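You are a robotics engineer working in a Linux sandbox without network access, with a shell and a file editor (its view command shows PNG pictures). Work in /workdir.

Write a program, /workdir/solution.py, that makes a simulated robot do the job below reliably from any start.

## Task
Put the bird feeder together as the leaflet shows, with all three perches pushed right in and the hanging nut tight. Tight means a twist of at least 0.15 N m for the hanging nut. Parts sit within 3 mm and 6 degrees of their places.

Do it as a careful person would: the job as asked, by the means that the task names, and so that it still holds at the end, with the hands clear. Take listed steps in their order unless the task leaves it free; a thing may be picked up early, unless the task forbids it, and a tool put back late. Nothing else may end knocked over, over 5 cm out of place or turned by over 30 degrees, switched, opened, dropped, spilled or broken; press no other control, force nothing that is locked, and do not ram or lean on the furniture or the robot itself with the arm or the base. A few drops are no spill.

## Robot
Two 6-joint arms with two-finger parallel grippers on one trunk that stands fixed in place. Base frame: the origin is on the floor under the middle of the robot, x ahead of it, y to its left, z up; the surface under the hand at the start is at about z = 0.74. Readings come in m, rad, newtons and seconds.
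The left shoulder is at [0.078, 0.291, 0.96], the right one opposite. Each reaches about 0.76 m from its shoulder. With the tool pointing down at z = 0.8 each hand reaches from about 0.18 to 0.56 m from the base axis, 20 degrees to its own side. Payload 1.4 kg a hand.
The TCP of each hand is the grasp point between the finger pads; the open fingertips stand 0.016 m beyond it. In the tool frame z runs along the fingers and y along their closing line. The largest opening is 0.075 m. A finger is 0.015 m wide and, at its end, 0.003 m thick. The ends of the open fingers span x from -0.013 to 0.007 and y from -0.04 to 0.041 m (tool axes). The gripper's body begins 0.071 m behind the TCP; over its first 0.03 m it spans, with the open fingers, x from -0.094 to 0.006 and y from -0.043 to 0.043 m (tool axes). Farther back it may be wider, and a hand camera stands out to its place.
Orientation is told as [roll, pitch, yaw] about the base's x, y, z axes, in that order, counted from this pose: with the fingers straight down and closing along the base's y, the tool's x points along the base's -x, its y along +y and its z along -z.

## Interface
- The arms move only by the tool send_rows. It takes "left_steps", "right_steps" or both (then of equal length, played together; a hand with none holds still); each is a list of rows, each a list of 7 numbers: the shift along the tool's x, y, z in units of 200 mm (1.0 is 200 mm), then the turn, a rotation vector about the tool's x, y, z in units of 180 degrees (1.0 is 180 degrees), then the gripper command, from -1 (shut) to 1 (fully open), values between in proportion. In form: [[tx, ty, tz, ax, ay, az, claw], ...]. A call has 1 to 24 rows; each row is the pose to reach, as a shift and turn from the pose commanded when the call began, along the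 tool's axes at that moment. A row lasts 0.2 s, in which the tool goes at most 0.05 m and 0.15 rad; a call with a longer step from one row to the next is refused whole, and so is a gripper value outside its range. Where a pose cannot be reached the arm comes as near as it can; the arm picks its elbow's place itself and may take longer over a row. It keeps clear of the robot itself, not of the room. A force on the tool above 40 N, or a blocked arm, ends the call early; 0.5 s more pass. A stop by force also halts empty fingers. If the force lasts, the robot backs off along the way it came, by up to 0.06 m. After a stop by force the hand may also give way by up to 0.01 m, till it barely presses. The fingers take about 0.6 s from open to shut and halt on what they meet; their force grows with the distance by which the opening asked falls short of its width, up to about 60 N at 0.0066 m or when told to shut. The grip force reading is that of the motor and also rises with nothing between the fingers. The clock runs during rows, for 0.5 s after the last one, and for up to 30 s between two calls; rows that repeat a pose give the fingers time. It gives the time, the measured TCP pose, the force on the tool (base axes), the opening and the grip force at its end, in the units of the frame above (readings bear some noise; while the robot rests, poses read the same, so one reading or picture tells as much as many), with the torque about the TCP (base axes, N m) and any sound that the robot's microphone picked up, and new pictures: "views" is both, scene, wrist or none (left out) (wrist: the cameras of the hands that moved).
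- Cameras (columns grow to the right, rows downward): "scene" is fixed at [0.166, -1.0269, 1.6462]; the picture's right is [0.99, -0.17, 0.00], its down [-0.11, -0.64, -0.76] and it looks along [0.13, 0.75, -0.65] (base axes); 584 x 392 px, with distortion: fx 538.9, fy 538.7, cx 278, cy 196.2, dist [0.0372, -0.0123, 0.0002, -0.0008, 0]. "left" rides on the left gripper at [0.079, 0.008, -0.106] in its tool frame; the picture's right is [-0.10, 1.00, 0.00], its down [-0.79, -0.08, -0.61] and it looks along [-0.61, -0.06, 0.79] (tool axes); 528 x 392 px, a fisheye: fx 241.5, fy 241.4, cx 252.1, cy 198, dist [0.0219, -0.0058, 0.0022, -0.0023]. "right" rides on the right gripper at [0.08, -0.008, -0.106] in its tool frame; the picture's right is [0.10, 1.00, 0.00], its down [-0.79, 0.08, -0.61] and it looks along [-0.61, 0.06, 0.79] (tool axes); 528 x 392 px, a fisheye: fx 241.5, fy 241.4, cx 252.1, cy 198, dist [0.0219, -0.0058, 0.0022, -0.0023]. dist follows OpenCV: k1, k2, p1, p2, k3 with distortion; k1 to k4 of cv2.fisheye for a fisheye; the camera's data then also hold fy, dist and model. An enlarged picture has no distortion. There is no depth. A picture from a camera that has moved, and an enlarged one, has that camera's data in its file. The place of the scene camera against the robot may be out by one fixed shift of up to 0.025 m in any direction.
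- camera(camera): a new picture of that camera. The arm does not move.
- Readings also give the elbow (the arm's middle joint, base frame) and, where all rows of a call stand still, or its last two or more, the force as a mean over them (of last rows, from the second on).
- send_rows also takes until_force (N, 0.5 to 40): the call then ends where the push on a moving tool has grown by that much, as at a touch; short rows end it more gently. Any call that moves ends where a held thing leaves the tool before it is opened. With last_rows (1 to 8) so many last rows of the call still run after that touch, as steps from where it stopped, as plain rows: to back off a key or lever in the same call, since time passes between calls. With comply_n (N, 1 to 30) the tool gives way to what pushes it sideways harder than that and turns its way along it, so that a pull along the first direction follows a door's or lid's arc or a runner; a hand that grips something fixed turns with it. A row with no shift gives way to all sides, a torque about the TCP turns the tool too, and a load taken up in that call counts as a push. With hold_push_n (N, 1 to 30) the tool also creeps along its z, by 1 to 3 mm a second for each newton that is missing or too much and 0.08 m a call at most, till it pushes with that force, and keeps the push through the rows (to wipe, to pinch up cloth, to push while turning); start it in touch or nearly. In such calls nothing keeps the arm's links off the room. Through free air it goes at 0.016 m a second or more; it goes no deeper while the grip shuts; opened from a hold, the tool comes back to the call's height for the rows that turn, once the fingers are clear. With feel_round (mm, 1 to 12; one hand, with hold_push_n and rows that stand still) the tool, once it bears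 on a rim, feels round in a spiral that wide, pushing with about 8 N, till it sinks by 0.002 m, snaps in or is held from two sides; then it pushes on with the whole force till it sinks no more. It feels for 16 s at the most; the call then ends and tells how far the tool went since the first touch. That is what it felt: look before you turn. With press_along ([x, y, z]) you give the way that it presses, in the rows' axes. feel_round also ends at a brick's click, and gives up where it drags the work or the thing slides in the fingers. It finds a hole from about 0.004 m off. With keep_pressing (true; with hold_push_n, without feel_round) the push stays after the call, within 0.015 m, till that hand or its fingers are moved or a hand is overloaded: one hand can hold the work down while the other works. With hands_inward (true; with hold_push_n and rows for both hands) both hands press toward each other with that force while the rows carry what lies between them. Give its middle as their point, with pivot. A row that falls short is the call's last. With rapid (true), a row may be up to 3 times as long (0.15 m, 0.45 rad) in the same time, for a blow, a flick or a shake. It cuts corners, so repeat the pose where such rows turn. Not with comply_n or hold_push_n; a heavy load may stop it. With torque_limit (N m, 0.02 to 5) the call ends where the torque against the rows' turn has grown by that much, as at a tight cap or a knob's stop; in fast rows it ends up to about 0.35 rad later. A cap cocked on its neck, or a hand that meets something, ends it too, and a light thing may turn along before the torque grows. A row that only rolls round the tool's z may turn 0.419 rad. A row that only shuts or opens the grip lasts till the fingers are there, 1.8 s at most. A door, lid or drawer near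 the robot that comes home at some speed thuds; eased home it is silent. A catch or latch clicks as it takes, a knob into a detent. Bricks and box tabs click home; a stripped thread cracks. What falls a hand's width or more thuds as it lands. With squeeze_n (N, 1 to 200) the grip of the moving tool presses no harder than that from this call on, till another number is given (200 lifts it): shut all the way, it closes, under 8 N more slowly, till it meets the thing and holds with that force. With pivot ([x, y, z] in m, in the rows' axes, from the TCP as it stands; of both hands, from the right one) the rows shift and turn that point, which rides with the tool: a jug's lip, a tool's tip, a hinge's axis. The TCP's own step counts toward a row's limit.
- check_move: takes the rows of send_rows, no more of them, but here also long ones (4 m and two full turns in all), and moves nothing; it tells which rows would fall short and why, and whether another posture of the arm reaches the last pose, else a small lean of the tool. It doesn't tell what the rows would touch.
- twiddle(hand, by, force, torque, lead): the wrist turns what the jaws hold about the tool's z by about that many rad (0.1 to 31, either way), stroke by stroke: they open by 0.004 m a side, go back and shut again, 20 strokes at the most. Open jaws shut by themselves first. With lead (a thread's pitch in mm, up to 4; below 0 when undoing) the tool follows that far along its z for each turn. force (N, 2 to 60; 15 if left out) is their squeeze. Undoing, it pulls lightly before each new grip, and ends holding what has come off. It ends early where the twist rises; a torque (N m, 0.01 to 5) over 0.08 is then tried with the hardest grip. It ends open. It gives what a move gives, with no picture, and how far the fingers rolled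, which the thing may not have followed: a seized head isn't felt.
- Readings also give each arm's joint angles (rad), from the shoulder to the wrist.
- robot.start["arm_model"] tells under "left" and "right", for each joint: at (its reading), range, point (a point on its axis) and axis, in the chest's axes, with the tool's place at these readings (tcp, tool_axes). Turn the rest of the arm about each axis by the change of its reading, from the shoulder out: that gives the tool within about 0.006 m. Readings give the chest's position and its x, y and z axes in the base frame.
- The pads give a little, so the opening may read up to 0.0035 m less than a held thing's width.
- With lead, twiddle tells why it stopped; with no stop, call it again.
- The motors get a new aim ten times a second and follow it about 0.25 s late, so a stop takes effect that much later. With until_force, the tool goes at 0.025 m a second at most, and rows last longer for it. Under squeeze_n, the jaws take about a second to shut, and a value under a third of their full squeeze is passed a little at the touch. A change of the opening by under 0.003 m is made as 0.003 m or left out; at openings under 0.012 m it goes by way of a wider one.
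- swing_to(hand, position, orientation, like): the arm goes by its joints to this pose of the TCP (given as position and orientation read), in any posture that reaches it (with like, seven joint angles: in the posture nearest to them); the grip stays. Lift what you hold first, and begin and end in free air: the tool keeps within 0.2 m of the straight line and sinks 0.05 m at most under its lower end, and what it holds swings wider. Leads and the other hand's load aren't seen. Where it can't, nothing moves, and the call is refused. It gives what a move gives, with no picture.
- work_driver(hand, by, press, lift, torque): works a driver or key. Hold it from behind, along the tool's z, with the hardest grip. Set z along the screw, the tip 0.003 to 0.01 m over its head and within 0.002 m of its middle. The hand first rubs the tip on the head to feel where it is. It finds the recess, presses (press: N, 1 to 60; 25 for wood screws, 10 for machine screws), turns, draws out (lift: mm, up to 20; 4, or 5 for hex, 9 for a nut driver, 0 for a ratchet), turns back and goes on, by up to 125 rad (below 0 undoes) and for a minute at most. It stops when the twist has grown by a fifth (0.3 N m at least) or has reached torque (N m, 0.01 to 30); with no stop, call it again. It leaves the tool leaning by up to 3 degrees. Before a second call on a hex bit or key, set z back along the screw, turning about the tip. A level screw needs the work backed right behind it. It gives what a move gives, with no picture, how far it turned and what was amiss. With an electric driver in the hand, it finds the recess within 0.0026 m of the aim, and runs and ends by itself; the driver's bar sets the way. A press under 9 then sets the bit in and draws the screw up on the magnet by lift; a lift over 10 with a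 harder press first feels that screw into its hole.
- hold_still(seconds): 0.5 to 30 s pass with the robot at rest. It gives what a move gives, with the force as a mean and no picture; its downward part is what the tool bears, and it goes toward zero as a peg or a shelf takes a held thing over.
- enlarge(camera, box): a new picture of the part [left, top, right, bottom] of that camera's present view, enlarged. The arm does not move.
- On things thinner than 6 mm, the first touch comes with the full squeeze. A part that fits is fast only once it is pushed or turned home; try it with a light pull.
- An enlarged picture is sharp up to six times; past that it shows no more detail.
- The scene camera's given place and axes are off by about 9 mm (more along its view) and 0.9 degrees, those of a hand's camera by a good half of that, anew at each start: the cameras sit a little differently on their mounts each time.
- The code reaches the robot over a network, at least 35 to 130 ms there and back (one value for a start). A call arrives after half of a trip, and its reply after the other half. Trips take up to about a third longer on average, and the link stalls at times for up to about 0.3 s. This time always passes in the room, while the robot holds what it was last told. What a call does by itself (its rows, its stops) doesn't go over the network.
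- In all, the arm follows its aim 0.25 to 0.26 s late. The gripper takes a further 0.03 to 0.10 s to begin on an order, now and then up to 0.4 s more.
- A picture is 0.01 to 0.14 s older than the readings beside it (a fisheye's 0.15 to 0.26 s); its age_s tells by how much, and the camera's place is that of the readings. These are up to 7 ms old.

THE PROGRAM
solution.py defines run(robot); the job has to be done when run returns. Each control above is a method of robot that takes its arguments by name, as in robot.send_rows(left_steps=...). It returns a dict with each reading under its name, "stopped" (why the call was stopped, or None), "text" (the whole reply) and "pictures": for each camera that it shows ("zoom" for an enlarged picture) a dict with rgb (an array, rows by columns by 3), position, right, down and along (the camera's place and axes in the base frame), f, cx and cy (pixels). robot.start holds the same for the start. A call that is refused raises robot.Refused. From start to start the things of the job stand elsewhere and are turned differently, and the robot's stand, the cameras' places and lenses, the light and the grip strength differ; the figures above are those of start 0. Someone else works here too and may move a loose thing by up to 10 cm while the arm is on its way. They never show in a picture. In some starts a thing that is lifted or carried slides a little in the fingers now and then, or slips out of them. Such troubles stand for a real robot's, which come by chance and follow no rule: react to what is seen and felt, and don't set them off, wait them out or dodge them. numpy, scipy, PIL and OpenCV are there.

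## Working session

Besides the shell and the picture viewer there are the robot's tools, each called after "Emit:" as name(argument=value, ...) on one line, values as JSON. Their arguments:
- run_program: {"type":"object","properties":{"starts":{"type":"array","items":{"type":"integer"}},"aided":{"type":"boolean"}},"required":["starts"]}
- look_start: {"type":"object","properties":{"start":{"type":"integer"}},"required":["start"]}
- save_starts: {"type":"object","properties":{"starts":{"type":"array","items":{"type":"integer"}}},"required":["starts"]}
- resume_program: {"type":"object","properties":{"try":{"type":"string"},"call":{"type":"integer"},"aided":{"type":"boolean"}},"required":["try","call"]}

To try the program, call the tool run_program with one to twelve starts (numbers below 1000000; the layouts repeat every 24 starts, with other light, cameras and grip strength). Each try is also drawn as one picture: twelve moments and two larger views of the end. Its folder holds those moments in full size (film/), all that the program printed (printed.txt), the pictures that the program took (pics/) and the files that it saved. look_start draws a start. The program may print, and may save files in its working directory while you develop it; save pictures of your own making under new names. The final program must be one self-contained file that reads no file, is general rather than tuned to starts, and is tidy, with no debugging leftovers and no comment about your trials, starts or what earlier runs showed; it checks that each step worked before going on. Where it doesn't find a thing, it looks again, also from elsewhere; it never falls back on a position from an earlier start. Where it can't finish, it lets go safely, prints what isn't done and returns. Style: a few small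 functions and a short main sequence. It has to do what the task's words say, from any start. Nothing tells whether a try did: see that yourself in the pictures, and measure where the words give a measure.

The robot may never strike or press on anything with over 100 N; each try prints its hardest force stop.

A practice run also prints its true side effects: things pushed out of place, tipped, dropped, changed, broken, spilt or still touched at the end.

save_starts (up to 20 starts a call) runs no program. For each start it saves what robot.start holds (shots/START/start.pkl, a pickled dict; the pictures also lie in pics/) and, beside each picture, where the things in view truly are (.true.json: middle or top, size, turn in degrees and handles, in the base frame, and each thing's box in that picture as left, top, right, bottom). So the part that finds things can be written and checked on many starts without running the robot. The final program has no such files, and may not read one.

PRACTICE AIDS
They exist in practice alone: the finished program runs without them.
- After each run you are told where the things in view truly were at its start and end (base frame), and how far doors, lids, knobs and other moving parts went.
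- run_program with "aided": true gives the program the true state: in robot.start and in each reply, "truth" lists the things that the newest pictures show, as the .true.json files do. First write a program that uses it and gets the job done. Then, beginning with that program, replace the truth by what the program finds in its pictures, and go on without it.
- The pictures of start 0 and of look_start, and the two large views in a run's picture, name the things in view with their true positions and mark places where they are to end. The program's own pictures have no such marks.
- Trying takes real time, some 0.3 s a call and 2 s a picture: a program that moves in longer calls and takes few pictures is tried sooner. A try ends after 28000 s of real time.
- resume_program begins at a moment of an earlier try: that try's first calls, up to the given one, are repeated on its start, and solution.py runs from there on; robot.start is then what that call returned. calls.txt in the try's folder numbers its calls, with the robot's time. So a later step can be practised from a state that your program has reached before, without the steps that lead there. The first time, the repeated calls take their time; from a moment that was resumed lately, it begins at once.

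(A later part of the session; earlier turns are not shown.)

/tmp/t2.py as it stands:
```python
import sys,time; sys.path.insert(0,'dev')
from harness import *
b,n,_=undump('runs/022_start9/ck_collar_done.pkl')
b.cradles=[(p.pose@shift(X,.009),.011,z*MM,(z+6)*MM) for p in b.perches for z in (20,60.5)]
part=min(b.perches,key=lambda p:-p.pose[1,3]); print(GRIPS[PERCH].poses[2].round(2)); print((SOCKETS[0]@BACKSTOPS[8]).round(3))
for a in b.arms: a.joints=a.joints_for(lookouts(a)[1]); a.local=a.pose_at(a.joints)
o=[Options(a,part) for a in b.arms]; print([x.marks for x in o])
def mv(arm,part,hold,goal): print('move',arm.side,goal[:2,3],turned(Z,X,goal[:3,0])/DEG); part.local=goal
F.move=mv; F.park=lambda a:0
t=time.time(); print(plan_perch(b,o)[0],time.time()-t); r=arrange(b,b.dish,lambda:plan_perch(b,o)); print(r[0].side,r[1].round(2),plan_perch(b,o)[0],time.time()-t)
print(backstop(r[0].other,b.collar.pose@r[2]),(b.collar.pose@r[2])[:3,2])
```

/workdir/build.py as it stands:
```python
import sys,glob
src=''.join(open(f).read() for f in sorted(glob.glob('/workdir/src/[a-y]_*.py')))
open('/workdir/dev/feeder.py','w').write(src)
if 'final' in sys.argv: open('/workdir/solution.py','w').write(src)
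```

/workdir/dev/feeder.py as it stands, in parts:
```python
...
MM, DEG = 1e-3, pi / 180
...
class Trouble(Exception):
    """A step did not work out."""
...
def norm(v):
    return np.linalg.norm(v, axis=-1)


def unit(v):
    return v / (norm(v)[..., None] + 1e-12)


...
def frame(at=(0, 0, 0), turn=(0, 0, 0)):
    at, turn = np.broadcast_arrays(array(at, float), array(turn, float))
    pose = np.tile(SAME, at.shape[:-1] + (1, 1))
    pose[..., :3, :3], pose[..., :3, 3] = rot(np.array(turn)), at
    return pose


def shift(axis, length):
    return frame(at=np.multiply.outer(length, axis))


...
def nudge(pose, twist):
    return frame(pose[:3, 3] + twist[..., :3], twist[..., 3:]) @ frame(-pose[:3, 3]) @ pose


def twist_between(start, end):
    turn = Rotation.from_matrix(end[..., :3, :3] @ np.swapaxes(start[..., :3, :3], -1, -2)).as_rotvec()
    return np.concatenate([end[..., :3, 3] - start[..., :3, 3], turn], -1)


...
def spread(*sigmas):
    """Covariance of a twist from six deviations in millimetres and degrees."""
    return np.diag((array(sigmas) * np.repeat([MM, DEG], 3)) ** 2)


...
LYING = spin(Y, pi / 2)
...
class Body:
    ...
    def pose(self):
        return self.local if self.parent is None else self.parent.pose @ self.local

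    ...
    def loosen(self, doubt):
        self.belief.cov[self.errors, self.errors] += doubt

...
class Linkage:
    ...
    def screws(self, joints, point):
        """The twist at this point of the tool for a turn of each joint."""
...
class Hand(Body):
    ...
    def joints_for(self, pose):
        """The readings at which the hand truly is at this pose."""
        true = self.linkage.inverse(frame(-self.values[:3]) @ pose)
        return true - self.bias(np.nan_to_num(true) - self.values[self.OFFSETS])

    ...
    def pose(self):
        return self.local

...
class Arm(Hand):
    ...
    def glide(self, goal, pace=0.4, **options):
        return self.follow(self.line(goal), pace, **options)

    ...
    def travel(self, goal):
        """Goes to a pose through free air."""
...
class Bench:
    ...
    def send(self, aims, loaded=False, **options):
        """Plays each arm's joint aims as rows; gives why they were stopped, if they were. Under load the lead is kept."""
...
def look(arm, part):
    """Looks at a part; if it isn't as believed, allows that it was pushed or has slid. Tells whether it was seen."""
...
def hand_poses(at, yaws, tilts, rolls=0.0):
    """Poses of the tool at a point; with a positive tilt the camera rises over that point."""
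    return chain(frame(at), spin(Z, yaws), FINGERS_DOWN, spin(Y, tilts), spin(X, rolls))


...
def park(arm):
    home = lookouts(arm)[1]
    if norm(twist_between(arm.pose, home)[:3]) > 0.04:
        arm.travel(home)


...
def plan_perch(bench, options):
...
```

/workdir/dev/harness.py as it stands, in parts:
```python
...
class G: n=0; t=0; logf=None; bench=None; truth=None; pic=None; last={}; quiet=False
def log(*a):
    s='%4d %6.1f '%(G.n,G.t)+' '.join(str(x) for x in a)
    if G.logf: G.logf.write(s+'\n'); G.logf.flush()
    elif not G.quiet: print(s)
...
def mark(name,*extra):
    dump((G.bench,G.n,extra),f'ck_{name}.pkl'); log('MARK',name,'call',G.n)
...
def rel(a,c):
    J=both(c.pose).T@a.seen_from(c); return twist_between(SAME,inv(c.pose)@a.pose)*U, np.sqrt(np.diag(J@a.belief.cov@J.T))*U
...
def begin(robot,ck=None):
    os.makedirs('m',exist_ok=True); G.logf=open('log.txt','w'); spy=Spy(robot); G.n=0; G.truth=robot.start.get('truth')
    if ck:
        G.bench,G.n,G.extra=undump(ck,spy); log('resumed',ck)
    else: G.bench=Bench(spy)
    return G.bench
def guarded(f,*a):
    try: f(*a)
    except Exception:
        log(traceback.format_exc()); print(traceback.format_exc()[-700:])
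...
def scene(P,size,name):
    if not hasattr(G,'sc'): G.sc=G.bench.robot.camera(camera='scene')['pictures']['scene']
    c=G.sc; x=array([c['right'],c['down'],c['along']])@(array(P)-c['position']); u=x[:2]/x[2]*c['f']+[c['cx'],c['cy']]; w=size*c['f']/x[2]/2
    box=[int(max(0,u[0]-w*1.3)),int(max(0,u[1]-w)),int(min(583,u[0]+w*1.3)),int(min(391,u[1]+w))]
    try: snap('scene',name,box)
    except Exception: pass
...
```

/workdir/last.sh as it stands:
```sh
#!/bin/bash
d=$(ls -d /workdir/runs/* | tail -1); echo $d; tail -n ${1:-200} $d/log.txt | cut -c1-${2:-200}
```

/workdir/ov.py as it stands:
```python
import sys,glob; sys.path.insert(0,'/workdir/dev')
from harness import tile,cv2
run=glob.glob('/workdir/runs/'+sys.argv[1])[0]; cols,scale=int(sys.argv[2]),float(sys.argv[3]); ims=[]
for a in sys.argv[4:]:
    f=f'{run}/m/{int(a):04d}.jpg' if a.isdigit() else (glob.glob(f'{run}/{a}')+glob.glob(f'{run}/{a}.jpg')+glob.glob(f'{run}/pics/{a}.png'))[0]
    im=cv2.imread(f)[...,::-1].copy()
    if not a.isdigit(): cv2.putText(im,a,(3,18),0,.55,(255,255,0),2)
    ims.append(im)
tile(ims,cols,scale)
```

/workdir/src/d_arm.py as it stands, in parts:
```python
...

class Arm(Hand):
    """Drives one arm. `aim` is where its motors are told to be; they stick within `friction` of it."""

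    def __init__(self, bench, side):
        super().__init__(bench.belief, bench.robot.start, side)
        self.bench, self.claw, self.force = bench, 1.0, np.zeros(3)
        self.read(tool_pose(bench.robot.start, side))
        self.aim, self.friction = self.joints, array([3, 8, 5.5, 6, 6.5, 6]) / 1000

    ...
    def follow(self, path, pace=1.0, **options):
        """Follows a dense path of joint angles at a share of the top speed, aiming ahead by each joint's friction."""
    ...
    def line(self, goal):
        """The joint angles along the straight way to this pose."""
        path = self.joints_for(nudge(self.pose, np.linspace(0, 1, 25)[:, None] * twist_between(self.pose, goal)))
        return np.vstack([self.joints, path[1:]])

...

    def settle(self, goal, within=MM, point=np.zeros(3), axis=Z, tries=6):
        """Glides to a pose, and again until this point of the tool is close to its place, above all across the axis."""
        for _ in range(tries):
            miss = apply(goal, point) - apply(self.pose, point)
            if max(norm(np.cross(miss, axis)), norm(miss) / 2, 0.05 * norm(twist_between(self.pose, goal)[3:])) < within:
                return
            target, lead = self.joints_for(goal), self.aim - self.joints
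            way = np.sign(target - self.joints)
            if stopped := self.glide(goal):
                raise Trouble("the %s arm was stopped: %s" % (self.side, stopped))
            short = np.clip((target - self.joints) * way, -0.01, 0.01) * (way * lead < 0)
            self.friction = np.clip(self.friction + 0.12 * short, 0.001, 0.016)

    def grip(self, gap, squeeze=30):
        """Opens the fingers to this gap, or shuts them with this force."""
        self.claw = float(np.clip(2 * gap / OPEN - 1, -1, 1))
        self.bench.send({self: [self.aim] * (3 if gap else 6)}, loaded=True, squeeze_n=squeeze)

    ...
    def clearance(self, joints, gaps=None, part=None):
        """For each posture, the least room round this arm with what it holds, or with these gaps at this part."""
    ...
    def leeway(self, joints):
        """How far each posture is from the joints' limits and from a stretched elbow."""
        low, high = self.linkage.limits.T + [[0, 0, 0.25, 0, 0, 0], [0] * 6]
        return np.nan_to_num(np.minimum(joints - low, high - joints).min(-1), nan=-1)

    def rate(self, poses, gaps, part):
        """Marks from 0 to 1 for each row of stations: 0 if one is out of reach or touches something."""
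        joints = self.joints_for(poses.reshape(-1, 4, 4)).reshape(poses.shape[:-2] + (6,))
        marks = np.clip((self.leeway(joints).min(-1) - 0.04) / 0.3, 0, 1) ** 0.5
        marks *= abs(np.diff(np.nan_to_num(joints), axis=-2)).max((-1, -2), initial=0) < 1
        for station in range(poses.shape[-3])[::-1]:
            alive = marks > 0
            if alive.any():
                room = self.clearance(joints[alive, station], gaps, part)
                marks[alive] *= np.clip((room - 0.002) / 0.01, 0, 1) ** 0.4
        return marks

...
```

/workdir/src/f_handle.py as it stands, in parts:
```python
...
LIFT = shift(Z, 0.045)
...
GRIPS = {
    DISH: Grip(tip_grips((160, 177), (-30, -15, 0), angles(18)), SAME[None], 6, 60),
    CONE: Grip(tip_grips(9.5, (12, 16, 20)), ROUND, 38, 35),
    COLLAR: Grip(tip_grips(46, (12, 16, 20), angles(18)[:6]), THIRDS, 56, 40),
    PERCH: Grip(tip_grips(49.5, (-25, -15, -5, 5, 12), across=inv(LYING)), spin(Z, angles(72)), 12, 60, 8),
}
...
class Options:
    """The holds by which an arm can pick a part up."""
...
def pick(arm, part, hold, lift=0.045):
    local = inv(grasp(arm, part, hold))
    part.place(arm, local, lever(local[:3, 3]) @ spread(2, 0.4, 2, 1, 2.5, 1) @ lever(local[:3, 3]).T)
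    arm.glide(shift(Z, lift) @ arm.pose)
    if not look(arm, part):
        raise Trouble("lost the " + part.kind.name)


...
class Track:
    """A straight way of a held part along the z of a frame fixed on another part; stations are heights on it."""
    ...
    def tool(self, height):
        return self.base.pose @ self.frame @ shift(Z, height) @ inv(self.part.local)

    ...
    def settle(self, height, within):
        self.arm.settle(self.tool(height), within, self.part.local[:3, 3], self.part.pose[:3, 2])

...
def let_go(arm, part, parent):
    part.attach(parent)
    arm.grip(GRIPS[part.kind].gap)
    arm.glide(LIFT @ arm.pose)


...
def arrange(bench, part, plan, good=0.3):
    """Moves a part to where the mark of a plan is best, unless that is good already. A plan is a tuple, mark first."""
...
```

```bash
cd /workdir; python3 - <<'E'
import sys; sys.path.insert(0,'dev'); from ed import *
sub('src/f_handle.py','(-25, -15, -5, 5, 12), across=inv(LYING))','(-25, -15, -5, 5, 12), pi, inv(LYING))')
E
python3 build.py; python3 /tmp/t2.py; cat > solution.py <<'E'
import sys; sys.path.insert(0,'/workdir/dev')
from harness import *
def go(b):
    b.cradles=[(p.pose@shift(X,.009),.011,z*MM,(z+6)*MM) for p in b.perches for z in (20,60.5)]
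    part=min(b.perches,key=lambda p:-p.pose[1,3]); park(b.right)
    o=[Options(a,part) for a in b.arms]
    arm,hold,socket=arrange(b,b.dish,lambda:plan_perch(b,o)); log('moved',b.dish.pose[:3,3]); look(b.right,b.collar); mark('arranged')
    park(arm.other); pick(arm,part,hold); log('gap',arm.gap); mark('perch_held')
    t=Track(arm,part,b.collar,socket,[.06,.03])
    arm.travel(t.tool(.065)); look(arm,part); look(arm,b.dish); look(arm,b.collar); log(*rel(part,b.collar))
    t.settle(.053,.8*MM); look(arm,part); look(arm,b.collar); log(twist_between(t.frame,inv(b.collar.pose)@part.pose)*U); mark('perch_before',t,socket)
    scene(b.collar.middle,.2,'s0')
    t.settle(.052,.8*MM)
    for h in (.046,.04,.034,.028):
        arm.glide(t.tool(h),.25); log('h',h,t.height,arm.force,(arm.aim-arm.joints)*1e3)
        b.dish.loosen(spread(2,2,0,0,0,2)); look(arm,part); look(arm,b.collar); log(t.height,b.dish.pose[:3,3]*1e3,twist_between(t.frame,inv(b.collar.pose)@part.pose)*U)
    scene(b.collar.middle,.2,'s1')
def run(robot):
    b=begin(robot,'/workdir/runs/022_start9/ck_collar_done.pkl'); guarded(go,b)
E
```

```text
[[ 0.09 -0.    1.   -0.01]
 [-0.   -1.    0.   -0.  ]
 [ 1.   -0.   -0.09  0.05]
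 [ 0.    0.    0.    1.  ]]
[[-0.54  0.34  0.77 -0.04]
 [ 0.2   0.94 -0.28  0.  ]
 [-0.82  0.   -0.57  0.03]
 [ 0.    0.    0.    1.  ]]
[array([0.55, 0.49, 0.46]), array([0.55, 0.5 , 0.46])]
0.09517999275270476 0.10096263885498047
move right [0.46 0.04] -72.5513060176728
right [[ 0.09 -0.    1.   -0.01]
 [-0.   -1.    0.   -0.  ]
 [ 1.   -0.   -0.09  0.05]
 [ 0.    0.    0.    1.  ]] 0.22521671111752503 20.933897733688354
(np.float64(0.9553994842575145), array([[-0.  ,  0.64,  0.77, -0.01],
       [-1.  , -0.  ,  0.  ,  0.  ],
       [ 0.  , -0.77,  0.64, -0.04],
       [ 0.  ,  0.  ,  0.  ,  1.  ]])) [ 0.3  -0.95  0.01]
```

Emit:
resume_program(try="022_start9", call=133)

```text
start 9: the program ran to its end; ended at 284 s after 22 calls; force stops 0; side effects: none; picture: runs/025_start9/film.png
truly, at the start (base frame, m): feeder dish middle [0.296, 0.043, 0.84], turned 131.0 degrees; seed cone middle [0.241, 0.199, 0.762], turned -175.0 degrees; port collar middle [0.27, 0.307, 0.778], turned 85.0 degrees; perch middle [0.308, -0.151, 0.763], turned -90.0 degrees; perch middle [0.309, -0.211, 0.763], turned -90.0 degrees; perch middle [0.309, -0.271, 0.763], turned -90.0 degrees; seed tube middle [0.372, 0.2, 0.791], turned -163.0 degrees; feeder roof middle [0.461, -0.164, 0.765], turned -109.0 degrees; hanging nut middle [0.42, -0.306, 0.758], turned -112.0 degrees; bird feeder parts board middle [0.376, 0.019, 0.751], turned -90.0 degrees; bird feeder leaflet middle [0.71, 0.114, 0.873], turned -103.0 degrees
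truly, at the end (base frame, m): feeder dish middle [0.454, 0.046, 0.84], turned 10.0 degrees; seed cone middle [0.453, 0.046, 0.776], turned -49.0 degrees; port collar middle [0.46, 0.051, 0.792], turned 130.0 degrees; perch middle [0.308, -0.151, 0.763], turned -90.0 degrees; perch middle [0.309, -0.211, 0.763], turned -90.0 degrees; perch middle [0.309, -0.271, 0.763], turned -90.0 degrees; seed tube middle [0.372, 0.2, 0.791], turned -163.0 degrees; feeder roof middle [0.461, -0.164, 0.765], turned -109.0 degrees; hanging nut middle [0.42, -0.306, 0.758], turned -112.0 degrees; bird feeder parts board middle [0.376, 0.019, 0.751], turned -90.0 degrees; bird feeder leaflet middle [0.71, 0.114, 0.873], turned -103.0 degrees
ed')
                    ~~~~~~~^^^^^^^^^^^^^^^^^^^^^^^^^^^^^^^^^
  File "/workdir/dev/feeder.py", line 1272, in arrange
    move(*chosen)
    ~~~~^^^^^^^^^
  File "/workdir/dev/feeder.py", line 1238, in move
    let_go(arm, part, None)
    ~~~~~~^^^^^^^^^^^^^^^^^
  File "/workdir/dev/feeder.py", line 1228, in let_go
    arm.glide(LIFT @ arm.pose)
    ~~~~~~~~~^^^^^^^^^^^^^^^^^
  File "/workdir/dev/feeder.py", line 743, in glide
    return self.follow(self.line(goal), pace, **options)
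           ~~~~~~~~~~~^^^^^^^^^^^^^^^^^^^^^^^^^^^^^^^^^^
  File "/workdir/dev/feeder.py", line 720, in follow
    raise Trouble("the %s arm cannot reach" % self.side)
feeder.Trouble: the right arm cannot reach
```

```bash
cd /workdir; ./last.sh 70 200
```

```text
/workdir/runs/025_start9
 133    0.0 resumed /workdir/runs/022_start9/ck_collar_done.pkl
 137  256.0 see R dish ok agree 0.87 chi 5.5 size 200 [-1.8  2.7 -1.2  0.3  0.3  0.1] 0.4s
 139  258.2 see R dish ok agree 0.88 chi 2.4 size 200 [-0.2  0.9 -0.8  0.1  0.1 -0. ] 0.5s
 143  264.2 see R dish ok agree 0.92 chi 3.9 size 192 [-0.2  3.8  2.5  1.9  0.3 -0.3] 0.5s
 146  273.2 see R dish NO agree 0.25 chi 0.5 size 200 [ 0.4  0.1 -0.4  0.   0.1 -0.1] 0.4s
 147  273.2 see R dish ok agree 0.87 chi 11.7 size 200 [12.2  2.5 -5.7  0.9 -4.6  1.2] 0.5s
 155  284.1 Traceback (most recent call last):
  File "/workdir/dev/harness.py", line 82, in guarded
    try: f(*a)
         ~^^^^
  File "solution.py", line 7, in go
    arm,hold,socket=arrange(b,b.dish,lambda:plan_perch(b,o)); log('moved',b.dish.pose[:3,3]); look(b.right,b.collar); mark('arranged')
                    ~~~~~~~^^^^^^^^^^^^^^^^^^^^^^^^^^^^^^^^^
  File "/workdir/dev/feeder.py", line 1272, in arrange
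    move(*chosen)
    ~~~~^^^^^^^^^
  File "/workdir/dev/feeder.py", line 1238, in move
    let_go(arm, part, None)
    ~~~~~~^^^^^^^^^^^^^^^^^
  File "/workdir/dev/feeder.py", line 1228, in let_go
    arm.glide(LIFT @ arm.pose)
    ~~~~~~~~~^^^^^^^^^^^^^^^^^
  File "/workdir/dev/feeder.py", line 743, in glide
    return self.follow(self.line(goal), pace, **options)
           ~~~~~~~~~~~^^^^^^^^^^^^^^^^^^^^^^^^^^^^^^^^^^
  File "/workdir/dev/feeder.py", line 720, in follow
    raise Trouble("the %s arm cannot reach" % self.side)
feeder.Trouble: the right arm cannot reach
```

```bash
cd /workdir; cat >> dev/harness.py <<'E'
_glide=F.Arm.glide
def glide_(self,goal,*a,**k):
    q0=self.joints; tq=self.joints_for(goal); r=_glide(self,goal,*a,**k)
    if G.moves: log('   glide',self.side[0],'want',((tq-q0)*1e3).round(),'miss',((tq-self.joints)*1e3).round(),'lead',((self.aim-self.joints)*1e3).round(),(twist_between(self.pose,goal)*U).round(1))
    return r
F.Arm.glide=glide_; G.moves=True
E
python3 - <<'E'
import sys; sys.path.insert(0,'dev'); from ed import *
cut('src/d_arm.py','        low, high = self.linkage.limits.T','    def rate(','''        low, high = self.linkage.limits.T
        return np.nan_to_num(np.minimum(np.minimum(joints - low, high - joints).min(-1), 0.43 * joints[..., 2] ** 2), nan=-1)

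    def withdraw(self, length=0.045):
        """Takes the open hand away: straight up, or back along the fingers, or as near to that as it reaches."""
        back, home = -self.pose[:3, 2], unit((self.linkage.points[0] - self.pose[:3, 3]) * [1, 1, 0])
        paths = array([self.line(shift(unit(way), length) @ self.pose) for way in (Z, back, Z + back, 3 * Z + home, Z + home)])
        paths = paths[self.leeway(paths).min(1) > 0]
        if not len(paths):
            raise Trouble("the %s arm cannot withdraw" % self.side)
        self.follow(max(paths, key=lambda path: np.minimum(self.clearance(path[::3]), 0.004).sum()), 0.4)

''')
sub('src/f_handle.py','''    arm.grip(GRIPS[part.kind].gap)
    arm.glide(LIFT @ arm.pose)''','''    arm.grip(GRIPS[part.kind].gap)
    arm.withdraw()''')
E
python3 build.py; python3 ov.py '025*' 3 .7 143 146 147
```

```text
(no output)
```

View /workdir/pics/m.png

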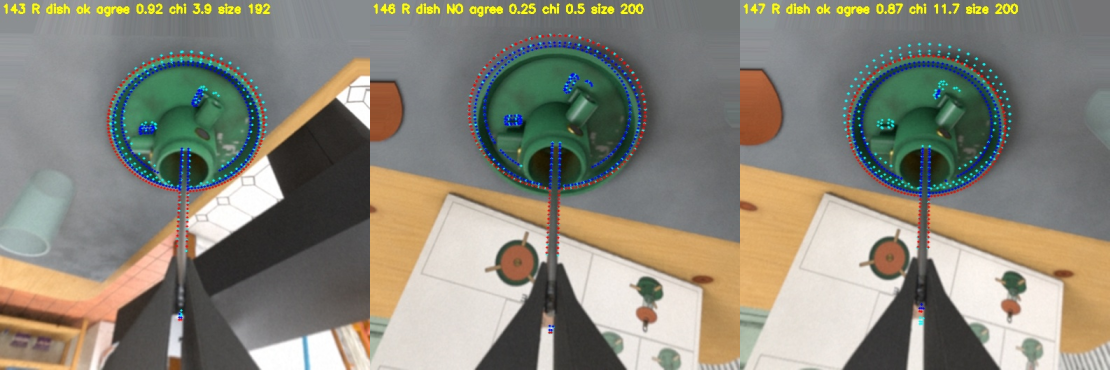

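Emit:
resume_program(try="022_start9", call=133)

```text
start 9: the program ran to its end; ended at 323 s after 69 calls; force stops 0; side effects: bf perch0 is still touched; picture: runs/026_start9/film.png
truly, at the start (base frame, m): feeder dish middle [0.296, 0.043, 0.84], turned 131.0 degrees; seed cone middle [0.241, 0.199, 0.762], turned -175.0 degrees; port collar middle [0.27, 0.307, 0.778], turned 85.0 degrees; perch middle [0.308, -0.151, 0.763], turned -90.0 degrees; perch middle [0.309, -0.211, 0.763], turned -90.0 degrees; perch middle [0.309, -0.271, 0.763], turned -90.0 degrees; seed tube middle [0.372, 0.2, 0.791], turned -163.0 degrees; feeder roof middle [0.461, -0.164, 0.765], turned -109.0 degrees; hanging nut middle [0.42, -0.306, 0.758], turned -112.0 degrees; bird feeder parts board middle [0.376, 0.019, 0.751], turned -90.0 degrees; bird feeder leaflet middle [0.71, 0.114, 0.873], turned -103.0 degrees
truly, at the end (base frame, m): feeder dish middle [0.464, 0.032, 0.84], turned 25.0 degrees; port collar middle [0.469, 0.039, 0.792], turned 145.0 degrees; perch middle [0.486, -0.051, 0.788], turned 14.0 degrees; perch middle [0.309, -0.211, 0.763], turned -90.0 degrees; perch middle [0.309, -0.271, 0.763], turned -90.0 degrees; seed tube middle [0.372, 0.2, 0.791], turned -163.0 degrees; feeder roof middle [0.461, -0.164, 0.765], turned -109.0 degrees; hanging nut middle [0.42, -0.306, 0.758], turned -112.0 degrees; bird feeder parts board middle [0.376, 0.019, 0.751], turned -90.0 degrees; bird feeder leaflet middle [0.71, 0.114, 0.873], turned -103.0 degrees
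```

```bash
cd /workdir; ./last.sh 90 200
```

```text
/workdir/runs/026_start9
 133    0.0 resumed /workdir/runs/022_start9/ck_collar_done.pkl
 137  251.2 see R dish ok agree 0.87 chi 7.1 size 199 [-1.9  2.8 -1.2  0.3  0.4  0.1] 0.3s
 138  253.4    glide r want [   1.   11.   95. -106.  -19.   -1.] miss [-0.  1.  4.  5.  1.  5.] lead [ 2.  8.  6. -1. -6. -1.] [-1.4 -2.1 -1.7 -0.6  0.4 -0.3]
 139  253.4 see R dish ok agree 0.88 chi 1.9 size 200 [-0.1  0.8 -0.7  0.1  0.1 -0. ] 0.4s
 140  255.7    glide r want [ -1.  12.  70. -72.  -2.   4.] miss [-1. -6.  5. -3.  4.  2.] lead [ 1.  2.  6. -6. -4.  6.] [ 0.5 -1.   0.7 -0.  -0.3 -0.2]
 142  259.4    glide r want [  0. -10. -66.  76.   0.   0.] miss [ -1. -18. -43.  30.  -6.   1.] lead [ 2. -8. -6.  6. -6.  5.] [ 2.4  4.  18.1  1.5 -0.9 -0. ]
 143  259.4 see R dish ok agree 0.90 chi 2.9 size 192 [ 1.1  1.6  0.5  1.4 -0.   0.1] 0.4s
 146  268.3 see R dish NO agree 0.27 chi 0.3 size 200 [ 0.4  0.  -0.4  0.  -0.  -0. ] 0.3s
 147  268.3 see R dish ok agree 0.86 chi 15.6 size 200 [15.3  1.8 -0.9  0.7 -5.4  3.9] 0.4s
 148  271.1    glide r want [ -19.   84. -170.   70.   -0.   69.] miss [ -6. -37.  48. -34.  -7.  -4.] lead [-3. -8.  6. -6. -0.  2.] [ 1.  -1.5  5.9  1.1 -0.8  0. ]
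 149  272.1    glide r want [ -6. -37.  48. -34.  -7.  -4.] miss [ -2. -19.  12.  -3.  -4.  -1.] lead [-4. -7.  5. -5. -7. -6.] [-0.5 -1.3  5.7  0.5 -0.3 -0. ]
 150  273.1    glide r want [ -2. -19.  12.  -3.  -4.  -1.] miss [  0.  -1. -18.  17.  -0.   0.] lead [-3. -7. -5.  5. -7. -6.] [-0.4  0.   5.2  0.1 -0.1  0. ]
 151  274.2    glide r want [  0.  -1. -18.  17.  -0.   0.] miss [  1.  -1. -19.  17.  -0.   1.] lead [-3. -7. -5.  5. -7. -5.] [-0.4  0.1  5.1  0.1 -0.1  0. ]
 152  275.2    glide r want [  1.  -1. -19.  17.  -0.   1.] miss [  2.   1. -20.  17.  -0.   0.] lead [-0. -6. -5.  5. -7. -5.] [-0.7  1.   4.7  0.1 -0.1  0.1]
 153  276.2    glide r want [  2.   1. -20.  17.  -0.   0.] miss [  1.   0.   2. -10.   1.  -1.] lead [ 4.  7. -2. -5. -7. -6.] [ 1.4  1.5 -0.3  0.3 -0.4  0.1]
 154  277.9    glide r want [  1.  -8.  48. -49.   1.  -1.] miss [ -0.  -5.  24. -21.  -0.   1.] lead [ 4. -7.  5. -5. -7. -5.] [ 0.3  0.1 -3.5  0.1 -0.1 -0. ]
 157  281.1 see R dish ok agree 0.84 chi 6.9 size 200 [-7.3 -3.5 -2.6 -0.9  0.7  2.8] 0.4s
 157  281.1 moved [0.47 0.02 0.75]
 157  281.1 MARK arranged call 157
 160  287.0 see R perch ok agree 0.94 chi 2.0 size 174 [-0.3 -2.4 -3.4  0.1  1.6 -0.1] 0.2s
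 161  289.1    glide r want [ -15.   98.   33. -103.  -24.  -28.] miss [ -4.  24. -11.   7.  -6.  -4.] lead [-4.  7. -5.  2. -7. -6.] [-0.6 -0.7 -3.9 -0.4  1.1 -0. ]
 162  289.1 see R perch ok agree 0.92 chi 1.3 size 200 [ 0.1  0.  -1.  -0.   0.2  0. ] 0.2s
 163  291.0    glide r want [ -4.  77.  11. -69.  -6.  -4.] miss [ 2.  0. -4.  6. -0.  7.] lead [-2.  7.  1.  1. -7.  1.] [-0.2  0.9  0.7 -0.   0.  -0.3]
 165  294.8    glide r want [   0. -115.  -56.  170.   -0.    0.] miss [  2. -15.  -8.   8.   2.   3.] lead [-0. -7. -4.  4. -6.  1.] [ 2.6  2.   5.4  0.4 -0.8 -0. ]
 166  294.8 see R perch ok agree 0.90 chi 0.5 size 200 [ 1.3  0.1 -0.2 -0.  -0.5  0.3] 0.1s
 166  294.8 gap 0.0105
 166  294.8 MARK perch_held call 166
 169  302.0 see R perch ok agree 0.94 chi 0.6 size 200 [-0.2 -0.  -0.1 -0.   0.   0.1] 0.2s
 170  302.0 see R dish NO agree 0.00 chi 0.0 size 200 [ 0.2 -0.  -0.1 -0.   0.   0. ] 0.2s
 171  302.0 see R dish NO agree 0.00 chi 4.8 size 200 [ 2.1 -0.8 -2.7 -0.3  0.4 -3.6] 0.2s
 172  302.0 see R collar NO agree 0.00 chi 2.1 size 200 [ 2.4  1.3  1.3  0.2 -0.2  0.1] 0.3s
 173  302.0 see R collar NO agree 0.00 chi 3.5 size 200 [ 5.3 -1.9 -4.7  2.   4.8  0.1] 0.3s
 173  302.0 [-32.47  56.16  28.96 -83.24  76.53 107.35] [2.64 2.06 1.37 0.58 0.85 1.47]
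 174  305.2    glide r want [ 31.  26. -26.  12.  23.  26.] miss [ 3.  4.  1. -3.  5.  0.] lead [ 4.  7. -4.  2.  7.  6.] [-0.5  0.1 -1.3 -0.3 -0.1 -0. ]
 175  306.2    glide r want [ 3.  4.  1. -3.  5.  0.] miss [ 1. -1.  9. -4.  4.  1.] lead [ 4.  6.  4. -4.  8.  6.] [-1.8 -1.7 -1.5 -0.2  0.1 -0.1]
 176  307.2    glide r want [ 1. -1.  9. -4.  4.  1.] miss [-2. -0.  9. -4. -3. -3.] lead [ 2. -7.  5. -5.  5.  4.] [-1.6 -1.9 -2.1 -0.1  0.3  0.1]
 177  308.2    glide r want [-2. -0.  9. -4. -3. -3.] miss [ 3. -2. -0.  4.  0.  4.] lead [-1. -7.  5. -1. -8. -3.] [-1.1  1.2  0.5  0.1  0.1  0. ]
 178  309.2    glide r want [ 3. -2. -0.  4.  0.  4.] miss [-1. -0. -4.  2.  1. -1.] lead [ 3. -7.  1.  5. -7.  5.] [ 1.3  0.   1.   0.  -0.1 -0.1]
 179  310.3    glide r want [-1. -0. -4.  2.  1. -1.] miss [ 4. -1. -2.  0.  1.  3.] lead [-0. -7. -6.  5. -6. -3.] [-0.2  1.9  0.8  0.1 -0.1  0.1]
 180  310.3 see R perch ok agree 0.95 chi 0.1 size 200 [ 0.  -0.   0.1  0.   0.  -0. ] 0.2s
 181  310.3 see R collar NO agree 0.00 chi 3.6 size 200 [ 1.8 -1.1 -2.1 -0.2  0.2  0.2] 0.3s
 182  310.3 see R collar NO agree 0.00 chi 2.8 size 200 [ 1.9 -2.7 -6.   2.6  1.9  0.1] 0.3s
 182  310.3 [-26.77  47.85  -1.49   0.24  -0.03  -0.11]
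 182  310.3 MARK perch_before call 182
 185  312.8    glide r want [ 5. -0. -5.  2. -0.  4.] miss [ 0.  1. -2.  2.  1. -2.] lead [ 3. -6. -6.  5. -8.  3.] [ 0.4  0.2  0.1 -0.1 -0.   0.1]
 186  313.8    glide r want [ 15.   7. -13.   8.  10.  10.] miss [ 1.  2. -8.  8. -4.  3.] lead [ 4.  7. -6.  5.  4.  5.] [0.4 1.9 0.4 0.2 0.2 0.1]
 186  313.8 h 0.046 0.047726086898801215 [-1.1 -1.1  0.7] [ 3.51  6.86 -6.05  4.91  3.72  5.28]
 187  313.8 see R perch ok agree 0.95 chi 0.2 size 200 [-0.   0.1 -0.   0.1  0.   0. ] 0.2s
 188  313.8 see R collar NO agree 0.00 chi 1.1 size 200 [-3.1 -0.7 -0.3 -0.1  0.1 -0.1] 0.3s
 189  313.8 see R collar NO agree 0.00 chi 0.5 size 196 [-0.7 -1.5 -2.5  1.1 -0.4  0. ] 0.3s
 189  313.8 0.0477213994507429 [468.83  23.61 749.  ] [-22.97  41.84  -1.35   0.23   0.27  -0.16]
 190  316.3    glide r want [ 14.   6. -20.  15.   1.  13.] miss [  5.  -0.   4. -11. -13.   2.] lead [ 4.  6. -2. -5. -5.  5.] [-1.6  4.2 -0.7  0.8  0.1  0.6]
 190  316.3 h 0.04 0.04466765246848166 [-1.8 -2.7  1.7] [ 3.51  6.46 -1.59 -4.91 -5.08  5.28]
 191  316.3 see R perch ok agree 0.95 chi 0.1 size 200 [-0.  0.  0.  0.  0. -0.] 0.1s
 192  316.3 see R collar NO agree 0.00 chi 0.1 size 200 [ 0.5 -0.4 -0.2 -0.   0.   0. ] 0.3s
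 193  316.3 see R collar NO agree 0.00 chi 0.1 size 191 [ 1.  -0.  -0.1  0.   0.7  0. ] 0.2s
 193  316.3 0.04494478402792394 [468.83  23.61 749.  ] [-23.3   38.45  -0.68   0.78   0.45  -0.7 ]
 194  319.1    glide r want [18.  4. -9.  1. -9. 13.] miss [  8.  -4.   6. -14. -30.  -2.] lead [ 4.  3.  0. -5. -8.  3.] [-2.8  8.2 -0.1  1.4  0.3  1.5]
 194  319.1 h 0.034 0.04310700869245816 [-0.4 -2.9  1.2] [ 3.51  3.05  0.03 -4.91 -8.17  2.93]
 195  319.1 see R perch ok agree 0.95 chi 0.0 size 200 [ 0.  -0.1  0.1 -0.  -0.  -0. ] 0.1s
 196  319.1 see R collar NO agree 0.00 chi 0.1 size 200 [ 1.2 -0.1 -0.   0.  -0.   0. ] 0.2s
 197  319.1 see R collar NO agree 0.00 chi 0.0 size 188 [ 1.1 -0.1 -0.1  0.1  0.6  0. ] 0.2s
 197  319.1 0.0434502388217855 [468.83  23.61 749.  ] [-23.12  36.83  -1.82   1.42   0.74  -1.54]
 198  321.8    glide r want [ 21.   2.  -7.  -4. -25.  10.] miss [ 17.  -0.   4. -21. -30.  -3.] lead [ 4.  2. -2. -5. -8.  2.] [-3.6 13.1 -0.3  1.7  0.1  2. ]
 198  321.8 h 0.028 0.042131208424986966 [-0.7 -6.4  1.4] [ 3.51  1.88 -2.12 -4.91 -8.17  2.35]
 199  321.8 see R perch ok agree 0.95 chi 0.1 size 200 [ 0.1  0.1 -0.1  0.   0.  -0. ] 0.2s
 200  321.8 see R collar NO agree 0.00 chi 0.2 size 198 [ 2.   0.5  0.1  0.  -0.   0. ] 0.2s
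 201  321.8 see R collar NO agree 0.00 chi 0.1 size 184 [ 1.7  0.3  0.4 -0.1  0.9  0. ] 0.2s
 201  321.8 0.04212146261195057 [468.83  23.61 749.  ] [-22.57  35.61  -1.7    1.58   0.59  -2.19]
```

```bash
cd /workdir; python3 ov.py '026*' 3 .75 157 170 181 201 s0 s1
```

```text
(no output)
```

View /workdir/pics/m.png

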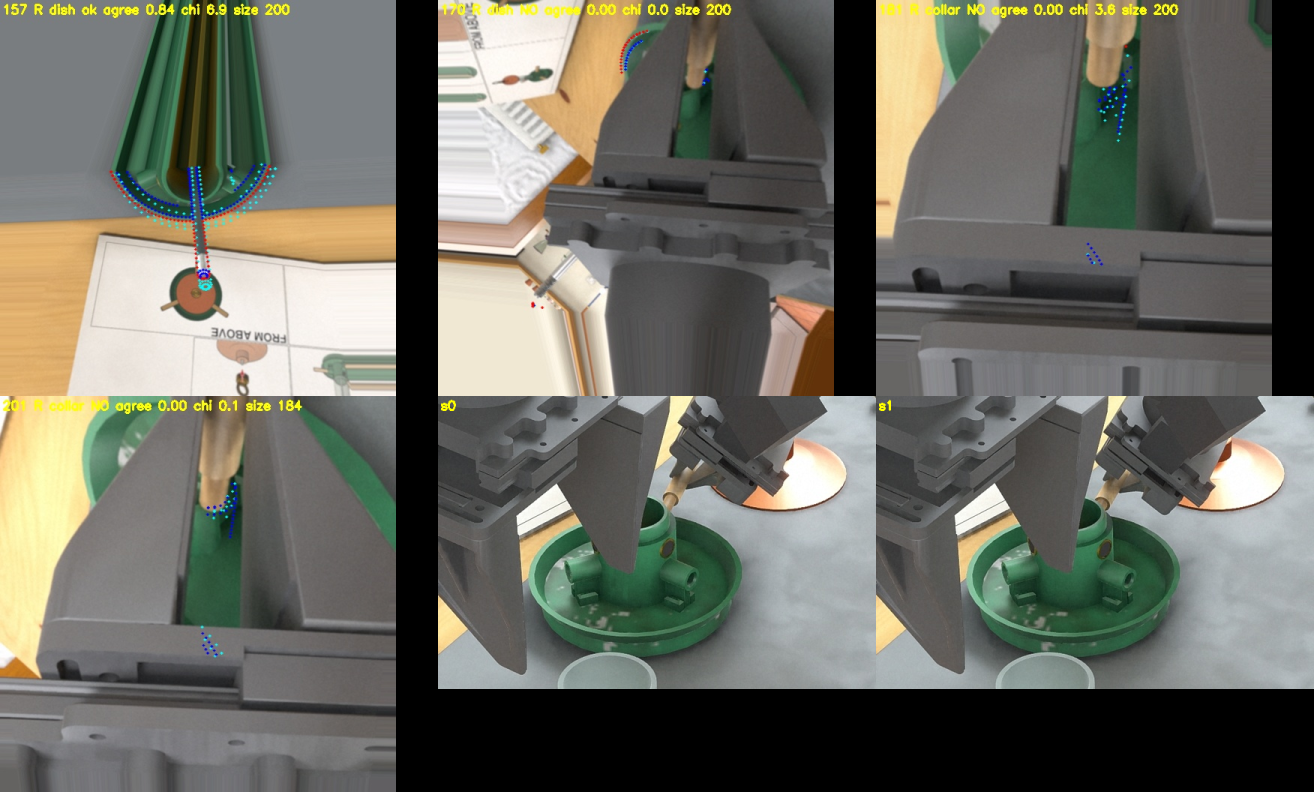

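```bash
cd /workdir; cat > solution.py <<'E'
import sys; sys.path.insert(0,'/workdir/dev')
from harness import *
def go(b):
    arm=b.right; G.moves=False; dice=np.random.default_rng(1)
    for P in (hand_poses((.45,-.1,.9),1.2,0,.5)[0],hand_poses((.3,-.15,.95),.3,-.2)[0]):
      arm.travel(P)
      for d,rows in ((.012,[0,0,1,1,1]),(.03,[0,0,1,1,1]),(.02,[0,0,.5,.8,1,1,1]),(.005,[0,0,1,1,1])):
        s=dice.choice([-1,1],6); c=np.zeros(6); qt=arm.joints+dice.normal(0,.004,6); lead=0; out=[]
        for k in range(5):
            end=qt+s*arm.friction+c; back=end-s*(d+2*arm.friction)
            aims=[back+(end-back)*r for r in rows]; b.send({arm:aims},True); arm.aim=aims[-1]
            miss=qt-arm.joints; c+=miss; log(d,len(rows),(miss*s*1e3).round(1),(miss@arm.linkage.screws(arm.joints,0*Z))[:3]*1e3)
        arm.aim=arm.joints+s*arm.friction
def run(robot):
    b=begin(robot,'/workdir/runs/022_start9/ck_collar_done.pkl'); guarded(go,b)
E
```

```text
(no output)
```

Emit:
resume_program(try="022_start9", call=133)

```text
start 9: the program ran to its end; ended at 302 s after 42 calls; force stops 0; side effects: none; picture: runs/027_start9/film.png
truly, at the start (base frame, m): feeder dish middle [0.296, 0.043, 0.84], turned 131.0 degrees; seed cone middle [0.241, 0.199, 0.762], turned -175.0 degrees; port collar middle [0.27, 0.307, 0.778], turned 85.0 degrees; perch middle [0.308, -0.151, 0.763], turned -90.0 degrees; perch middle [0.309, -0.211, 0.763], turned -90.0 degrees; perch middle [0.309, -0.271, 0.763], turned -90.0 degrees; seed tube middle [0.372, 0.2, 0.791], turned -163.0 degrees; feeder roof middle [0.461, -0.164, 0.765], turned -109.0 degrees; hanging nut middle [0.42, -0.306, 0.758], turned -112.0 degrees; bird feeder parts board middle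 [0.376, 0.019, 0.751], turned -90.0 degrees; bird feeder leaflet middle [0.71, 0.114, 0.873], turned -103.0 degrees
truly, at the end (base frame, m): feeder dish middle [0.296, 0.043, 0.84], turned 131.0 degrees; port collar middle [0.289, 0.046, 0.792], turned -109.0 degrees; perch middle [0.308, -0.151, 0.763], turned -90.0 degrees; perch middle [0.309, -0.211, 0.763], turned -90.0 degrees; perch middle [0.309, -0.271, 0.763], turned -90.0 degrees; seed tube middle [0.372, 0.2, 0.791], turned -163.0 degrees; feeder roof middle [0.461, -0.164, 0.765], turned -109.0 degrees; hanging nut middle [0.42, -0.306, 0.758], turned -112.0 degrees; bird feeder parts board middle [0.376, 0.019, 0.751], turned -90.0 degrees
```

```bash
cd /workdir; ./last.sh 90 200
```

```text
/workdir/runs/027_start9
 133    0.0 resumed /workdir/runs/022_start9/ck_collar_done.pkl
 135  231.3 0.012 5 [ 3.8  0.6  3.7  2.2  4.  -4.9] [-0.9  -1.85 -1.76]
 136  232.9 0.012 5 [ 3.8  0.6 -0.6  3.2  6.4  3.4] [-0.01 -1.05 -0.65]
 137  234.5 0.012 5 [-3.4 -0.4  7.5 -0.1 -7.2 -2.9] [-1.91 -0.85 -1.36]
 138  236.2 0.012 5 [-2.2 -1.5 -3.5 -6.5 -1.6 -1.3] [1.6  2.25 1.83]
 139  237.8 0.012 5 [ 2.6 -0.4 -0.6  5.9  7.7  1.7] [-0.81 -0.75 -0.46]
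 140  239.5 0.03 5 [ 2.6 14.  -7.   0.5  4.5 -4. ] [3.15 0.1  8.02]
 141  241.1 0.03 5 [-1.2  6.4 12.6 -3.9  2.   5.2] [-2.11 -1.15 -0.63]
 142  242.7 0.03 5 [ -2.5 -12.7 -23.7   5.1   1.5   0.2] [3.42 3.85 1.27]
 143  244.3 0.03 5 [ 1.2  9.2 11.6  4.3 -1.6 -1. ] [-2.7  -2.55  0.37]
 144  245.9 0.03 5 [ 0.1  2.9  1.2 -1.3 -1.5  0.4] [-0.01  0.24  0.76]
 145  247.9 0.02 7 [  4.1 -12.8  -4.4   2.1   2.5   0.1] [-0.22  2.52 -4.23]
 146  249.9 0.02 7 [ 1.4 -1.1  6.2  3.2  1.7 -3.2] [-1.14  0.02 -2.14]
 147  252.0 0.02 7 [-0.7  4.7  2.9  6.1 -3.2  1.2] [ 0.96 -0.18  1.56]
 148  254.0 0.02 7 [-0.5  5.3  4.2  1.6  2.1  2.9] [-0.55 -0.19  0.86]
 149  256.0 0.02 7 [ 0.3 -2.9 -2.7 -3.9 -3.2 -2.4] [ 0.05 -0.49 -0.24]
 150  257.6 0.005 5 [-0.2 -9.1 -4.5 -4.6 -1.1 -3.1] [ 0.03 -0.42 -2.52]
 151  259.2 0.005 5 [ 0.1 -2.9 -4.5 -6.8 -0.3  7.8] [-0.58 -0.13 -0.32]
 152  260.8 0.005 5 [-0.4  0.1  9.   6.8 -0.3 -4.1] [-0.57 -0.92 -2.12]
 153  262.4 0.005 5 [-0.6  3.9  8.8  5.   2.3 -4.6] [-0.77 -0.73 -0.71]
 154  264.0 0.005 5 [ -0.5   1.4 -13.7  -7.7   2.9   2.7] [1.64 1.69 3.77]
 156  269.0 0.012 5 [-1.7  1.1  1.5 -3.8  4.5 -3.3] [ 0.52  0.19 -0.11]
 157  270.6 0.012 5 [-5.5 -6.6 -6.5  2.3  2.6 -1.4] [ 0.32  1.59 -0.1 ]
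 158  272.2 0.012 5 [ 0.1  4.3  7.2 -1.2 -0.7 -3.8] [-1.48 -0.61 -0.71]
 159  273.8 0.012 5 [-0.2 -0.4 -3.   0.3 -1.7  4.9] [0.52 0.49 0.69]
 160  275.5 0.012 5 [ 3.9  1.6  6.8 -4.6 -0.9 -1.9] [-0.08 -1.11 -1.31]
 161  277.1 0.03 5 [ 1.7  6.4  7.8 -6.1 -4.9 -3.2] [-1.19  0.63 -3.65]
 162  278.7 0.03 5 [  0.9   4.9 -10.7  11.7   3.3  -1.2] [ 0.2  -0.28  1.35]
 163  280.3 0.03 5 [ 1.9 -7.1  8.6 -8.3 -1.9  3.1] [-0.71  0.72 -0.25]
 164  281.9 0.03 5 [-2.4  2.1 -5.2  0.4  1.9 -2.9] [ 1.69 -0.28  0.75]
 165  283.8 0.03 5 [ 3.4  2.4 -0.4  2.3  2.5  7.1] [-0.81  0.52 -0.55]
 166  285.8 0.02 7 [ 2.5 12.1  0.6  3.   2.5 -7.4] [ 1.15 -0.03  3.44]
 167  287.8 0.02 7 [ 0.4 -3.2  2.6  1.9 -0.5  3.2] [ 1.03  0.56 -0.15]
 168  289.8 0.02 7 [-0.9  3.5 -2.2 -1.   0.1  1.6] [-0.87 -0.14  0.35]
 169  291.8 0.02 7 [ 3.3 -3.1  6.1 -4.7  1.9 -4.3] [ 0.83 -0.44  0.75]
 170  293.8 0.02 7 [-0.   0.5  0.5 -0.7  0.3  0.8] [-0.07  0.06  0.25]
 171  295.4 0.005 5 [-2.5  6.2 -0.3 -1.   4.7 -2.7] [ 0.09  0.13 -1.77]
 172  297.0 0.005 5 [-0.8  3.1 -0.5  4.  -5.3  2.7] [-1.51  0.23 -0.98]
 173  298.6 0.005 5 [-1.  -0.9  1.9 -0.3  3.8 -7.6] [0.58 0.33 0.73]
 174  300.2 0.005 5 [ 0.  -1.6 -0.8 -2.9  3.3  4.1] [ 0.78 -0.37  0.23]
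 175  301.8 0.005 5 [ 2.  -1.6 -4.3 -5.5 -6.1  3.9] [-0.02  0.33 -0.57]
```

```bash
cd /workdir; python3 - <<'E'
import sys; sys.path.insert(0,'dev'); from ed import *
cut('src/d_arm.py','    def settle(','    def grip(','''    def settle(self, goal, within=MM, point=np.zeros(3), axis=Z):
        """Glides to a pose, and trims until this point of the tool is close to its place, above all across the axis.
        As each joint that moves lands a little off, it moves only those that are worth it."""
        weights = np.diag([1, 1, 1, 0.04, 0.04, 0.04]) - np.pad(0.55 * np.outer(axis, axis), (0, 3))
        for attempt in range(8):
            miss = weights @ twist_between(self.pose @ frame(point), goal @ frame(point))
            if norm(miss) < within * (1 + 0.06 * attempt):
                return
            rates = weights @ self.linkage.screws(self.joints, point).T * JOINT_CHOICES[:, None]
            turns = np.linalg.pinv(rates) @ miss
            costs = norm((rates @ turns[..., None])[..., 0] - miss) ** 2 + (rates ** 2).sum((1, 2)) * 0.003 ** 2
            start, lead = self.joints, self.aim - self.joints
            path = self.line(goal) if norm(miss) > 4 * MM else array([start, start + turns[costs.argmin()]])
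            if stopped := self.follow(path, 0.4):
                raise Trouble("the %s arm was stopped: %s" % (self.side, stopped))
            way = np.sign(path[-1] - start) * (abs(path[-1] - start) > 0.0007)
            short = np.clip((path[-1] - self.joints) * way, -0.01, 0.01) * (way * lead < 0)
            self.friction = np.clip(self.friction + 0.1 * short, 0.001, 0.016)

''')
sub('src/d_arm.py','''class Arm(Hand):''','''JOINT_CHOICES = np.arange(1, 64)[:, None] >> np.arange(6) & 1


class Arm(Hand):''')
E
python3 build.py; cat > solution.py <<'E'
import sys; sys.path.insert(0,'/workdir/dev')
from harness import *
def go(b):
    arm=b.right; G.moves=False; dice=np.random.default_rng(1); fo=arm.follow; L=[]
    def f(path,*a,**k):
        r=fo(path,*a,**k); e=twist_between(arm.pose,G.goal)*U; L.append('%d:%.1f/%.1f/%.1f'%((abs(path[-1]-path[0])>.0007).sum(),norm(np.cross(e[:3],G.ax)),e[:3]@G.ax,norm(e[3:]))); return r
    for P,ax in ((hand_poses((.45,-.1,.9),1.2,0,.5)[0],array([.36,.93,0])),(hand_poses((.3,-.15,.95),.3,-.2)[0],Z)):
      arm.follow=fo; arm.travel(P); arm.follow=f; G.ax=ax
      for k in range(9):
        G.goal=nudge(P,dice.normal(0,1,6)*[6,6,6,1,1,1]/U); L.clear(); arm.settle(G.goal,.7*MM,0*Z,ax); log(*L)
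      log(arm.friction*1e3)
def run(robot):
    b=begin(robot,'/workdir/runs/022_start9/ck_collar_done.pkl'); guarded(go,b)
E
```

```text
(no output)
```

Emit:
resume_program(try="022_start9", call=133)

```text
start 9: the program ran to its end; ended at 333 s after 95 calls; force stops 0; side effects: none; picture: runs/028_start9/film.png
truly, at the start (base frame, m): feeder dish middle [0.296, 0.043, 0.84], turned 131.0 degrees; seed cone middle [0.241, 0.199, 0.762], turned -175.0 degrees; port collar middle [0.27, 0.307, 0.778], turned 85.0 degrees; perch middle [0.308, -0.151, 0.763], turned -90.0 degrees; perch middle [0.309, -0.211, 0.763], turned -90.0 degrees; perch middle [0.309, -0.271, 0.763], turned -90.0 degrees; seed tube middle [0.372, 0.2, 0.791], turned -163.0 degrees; feeder roof middle [0.461, -0.164, 0.765], turned -109.0 degrees; hanging nut middle [0.42, -0.306, 0.758], turned -112.0 degrees; bird feeder parts board middle [0.376, 0.019, 0.751], turned -90.0 degrees; bird feeder leaflet middle [0.71, 0.114, 0.873], turned -103.0 degrees
truly, at the end (base frame, m): feeder dish middle [0.296, 0.043, 0.84], turned 131.0 degrees; port collar middle [0.289, 0.046, 0.792], turned -109.0 degrees; perch middle [0.308, -0.151, 0.763], turned -90.0 degrees; perch middle [0.309, -0.211, 0.763], turned -90.0 degrees; perch middle [0.309, -0.271, 0.763], turned -90.0 degrees; seed tube middle [0.372, 0.2, 0.791], turned -163.0 degrees; feeder roof middle [0.461, -0.164, 0.765], turned -109.0 degrees; hanging nut middle [0.42, -0.306, 0.758], turned -112.0 degrees; bird feeder parts board middle [0.376, 0.019, 0.751], turned -90.0 degrees
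```

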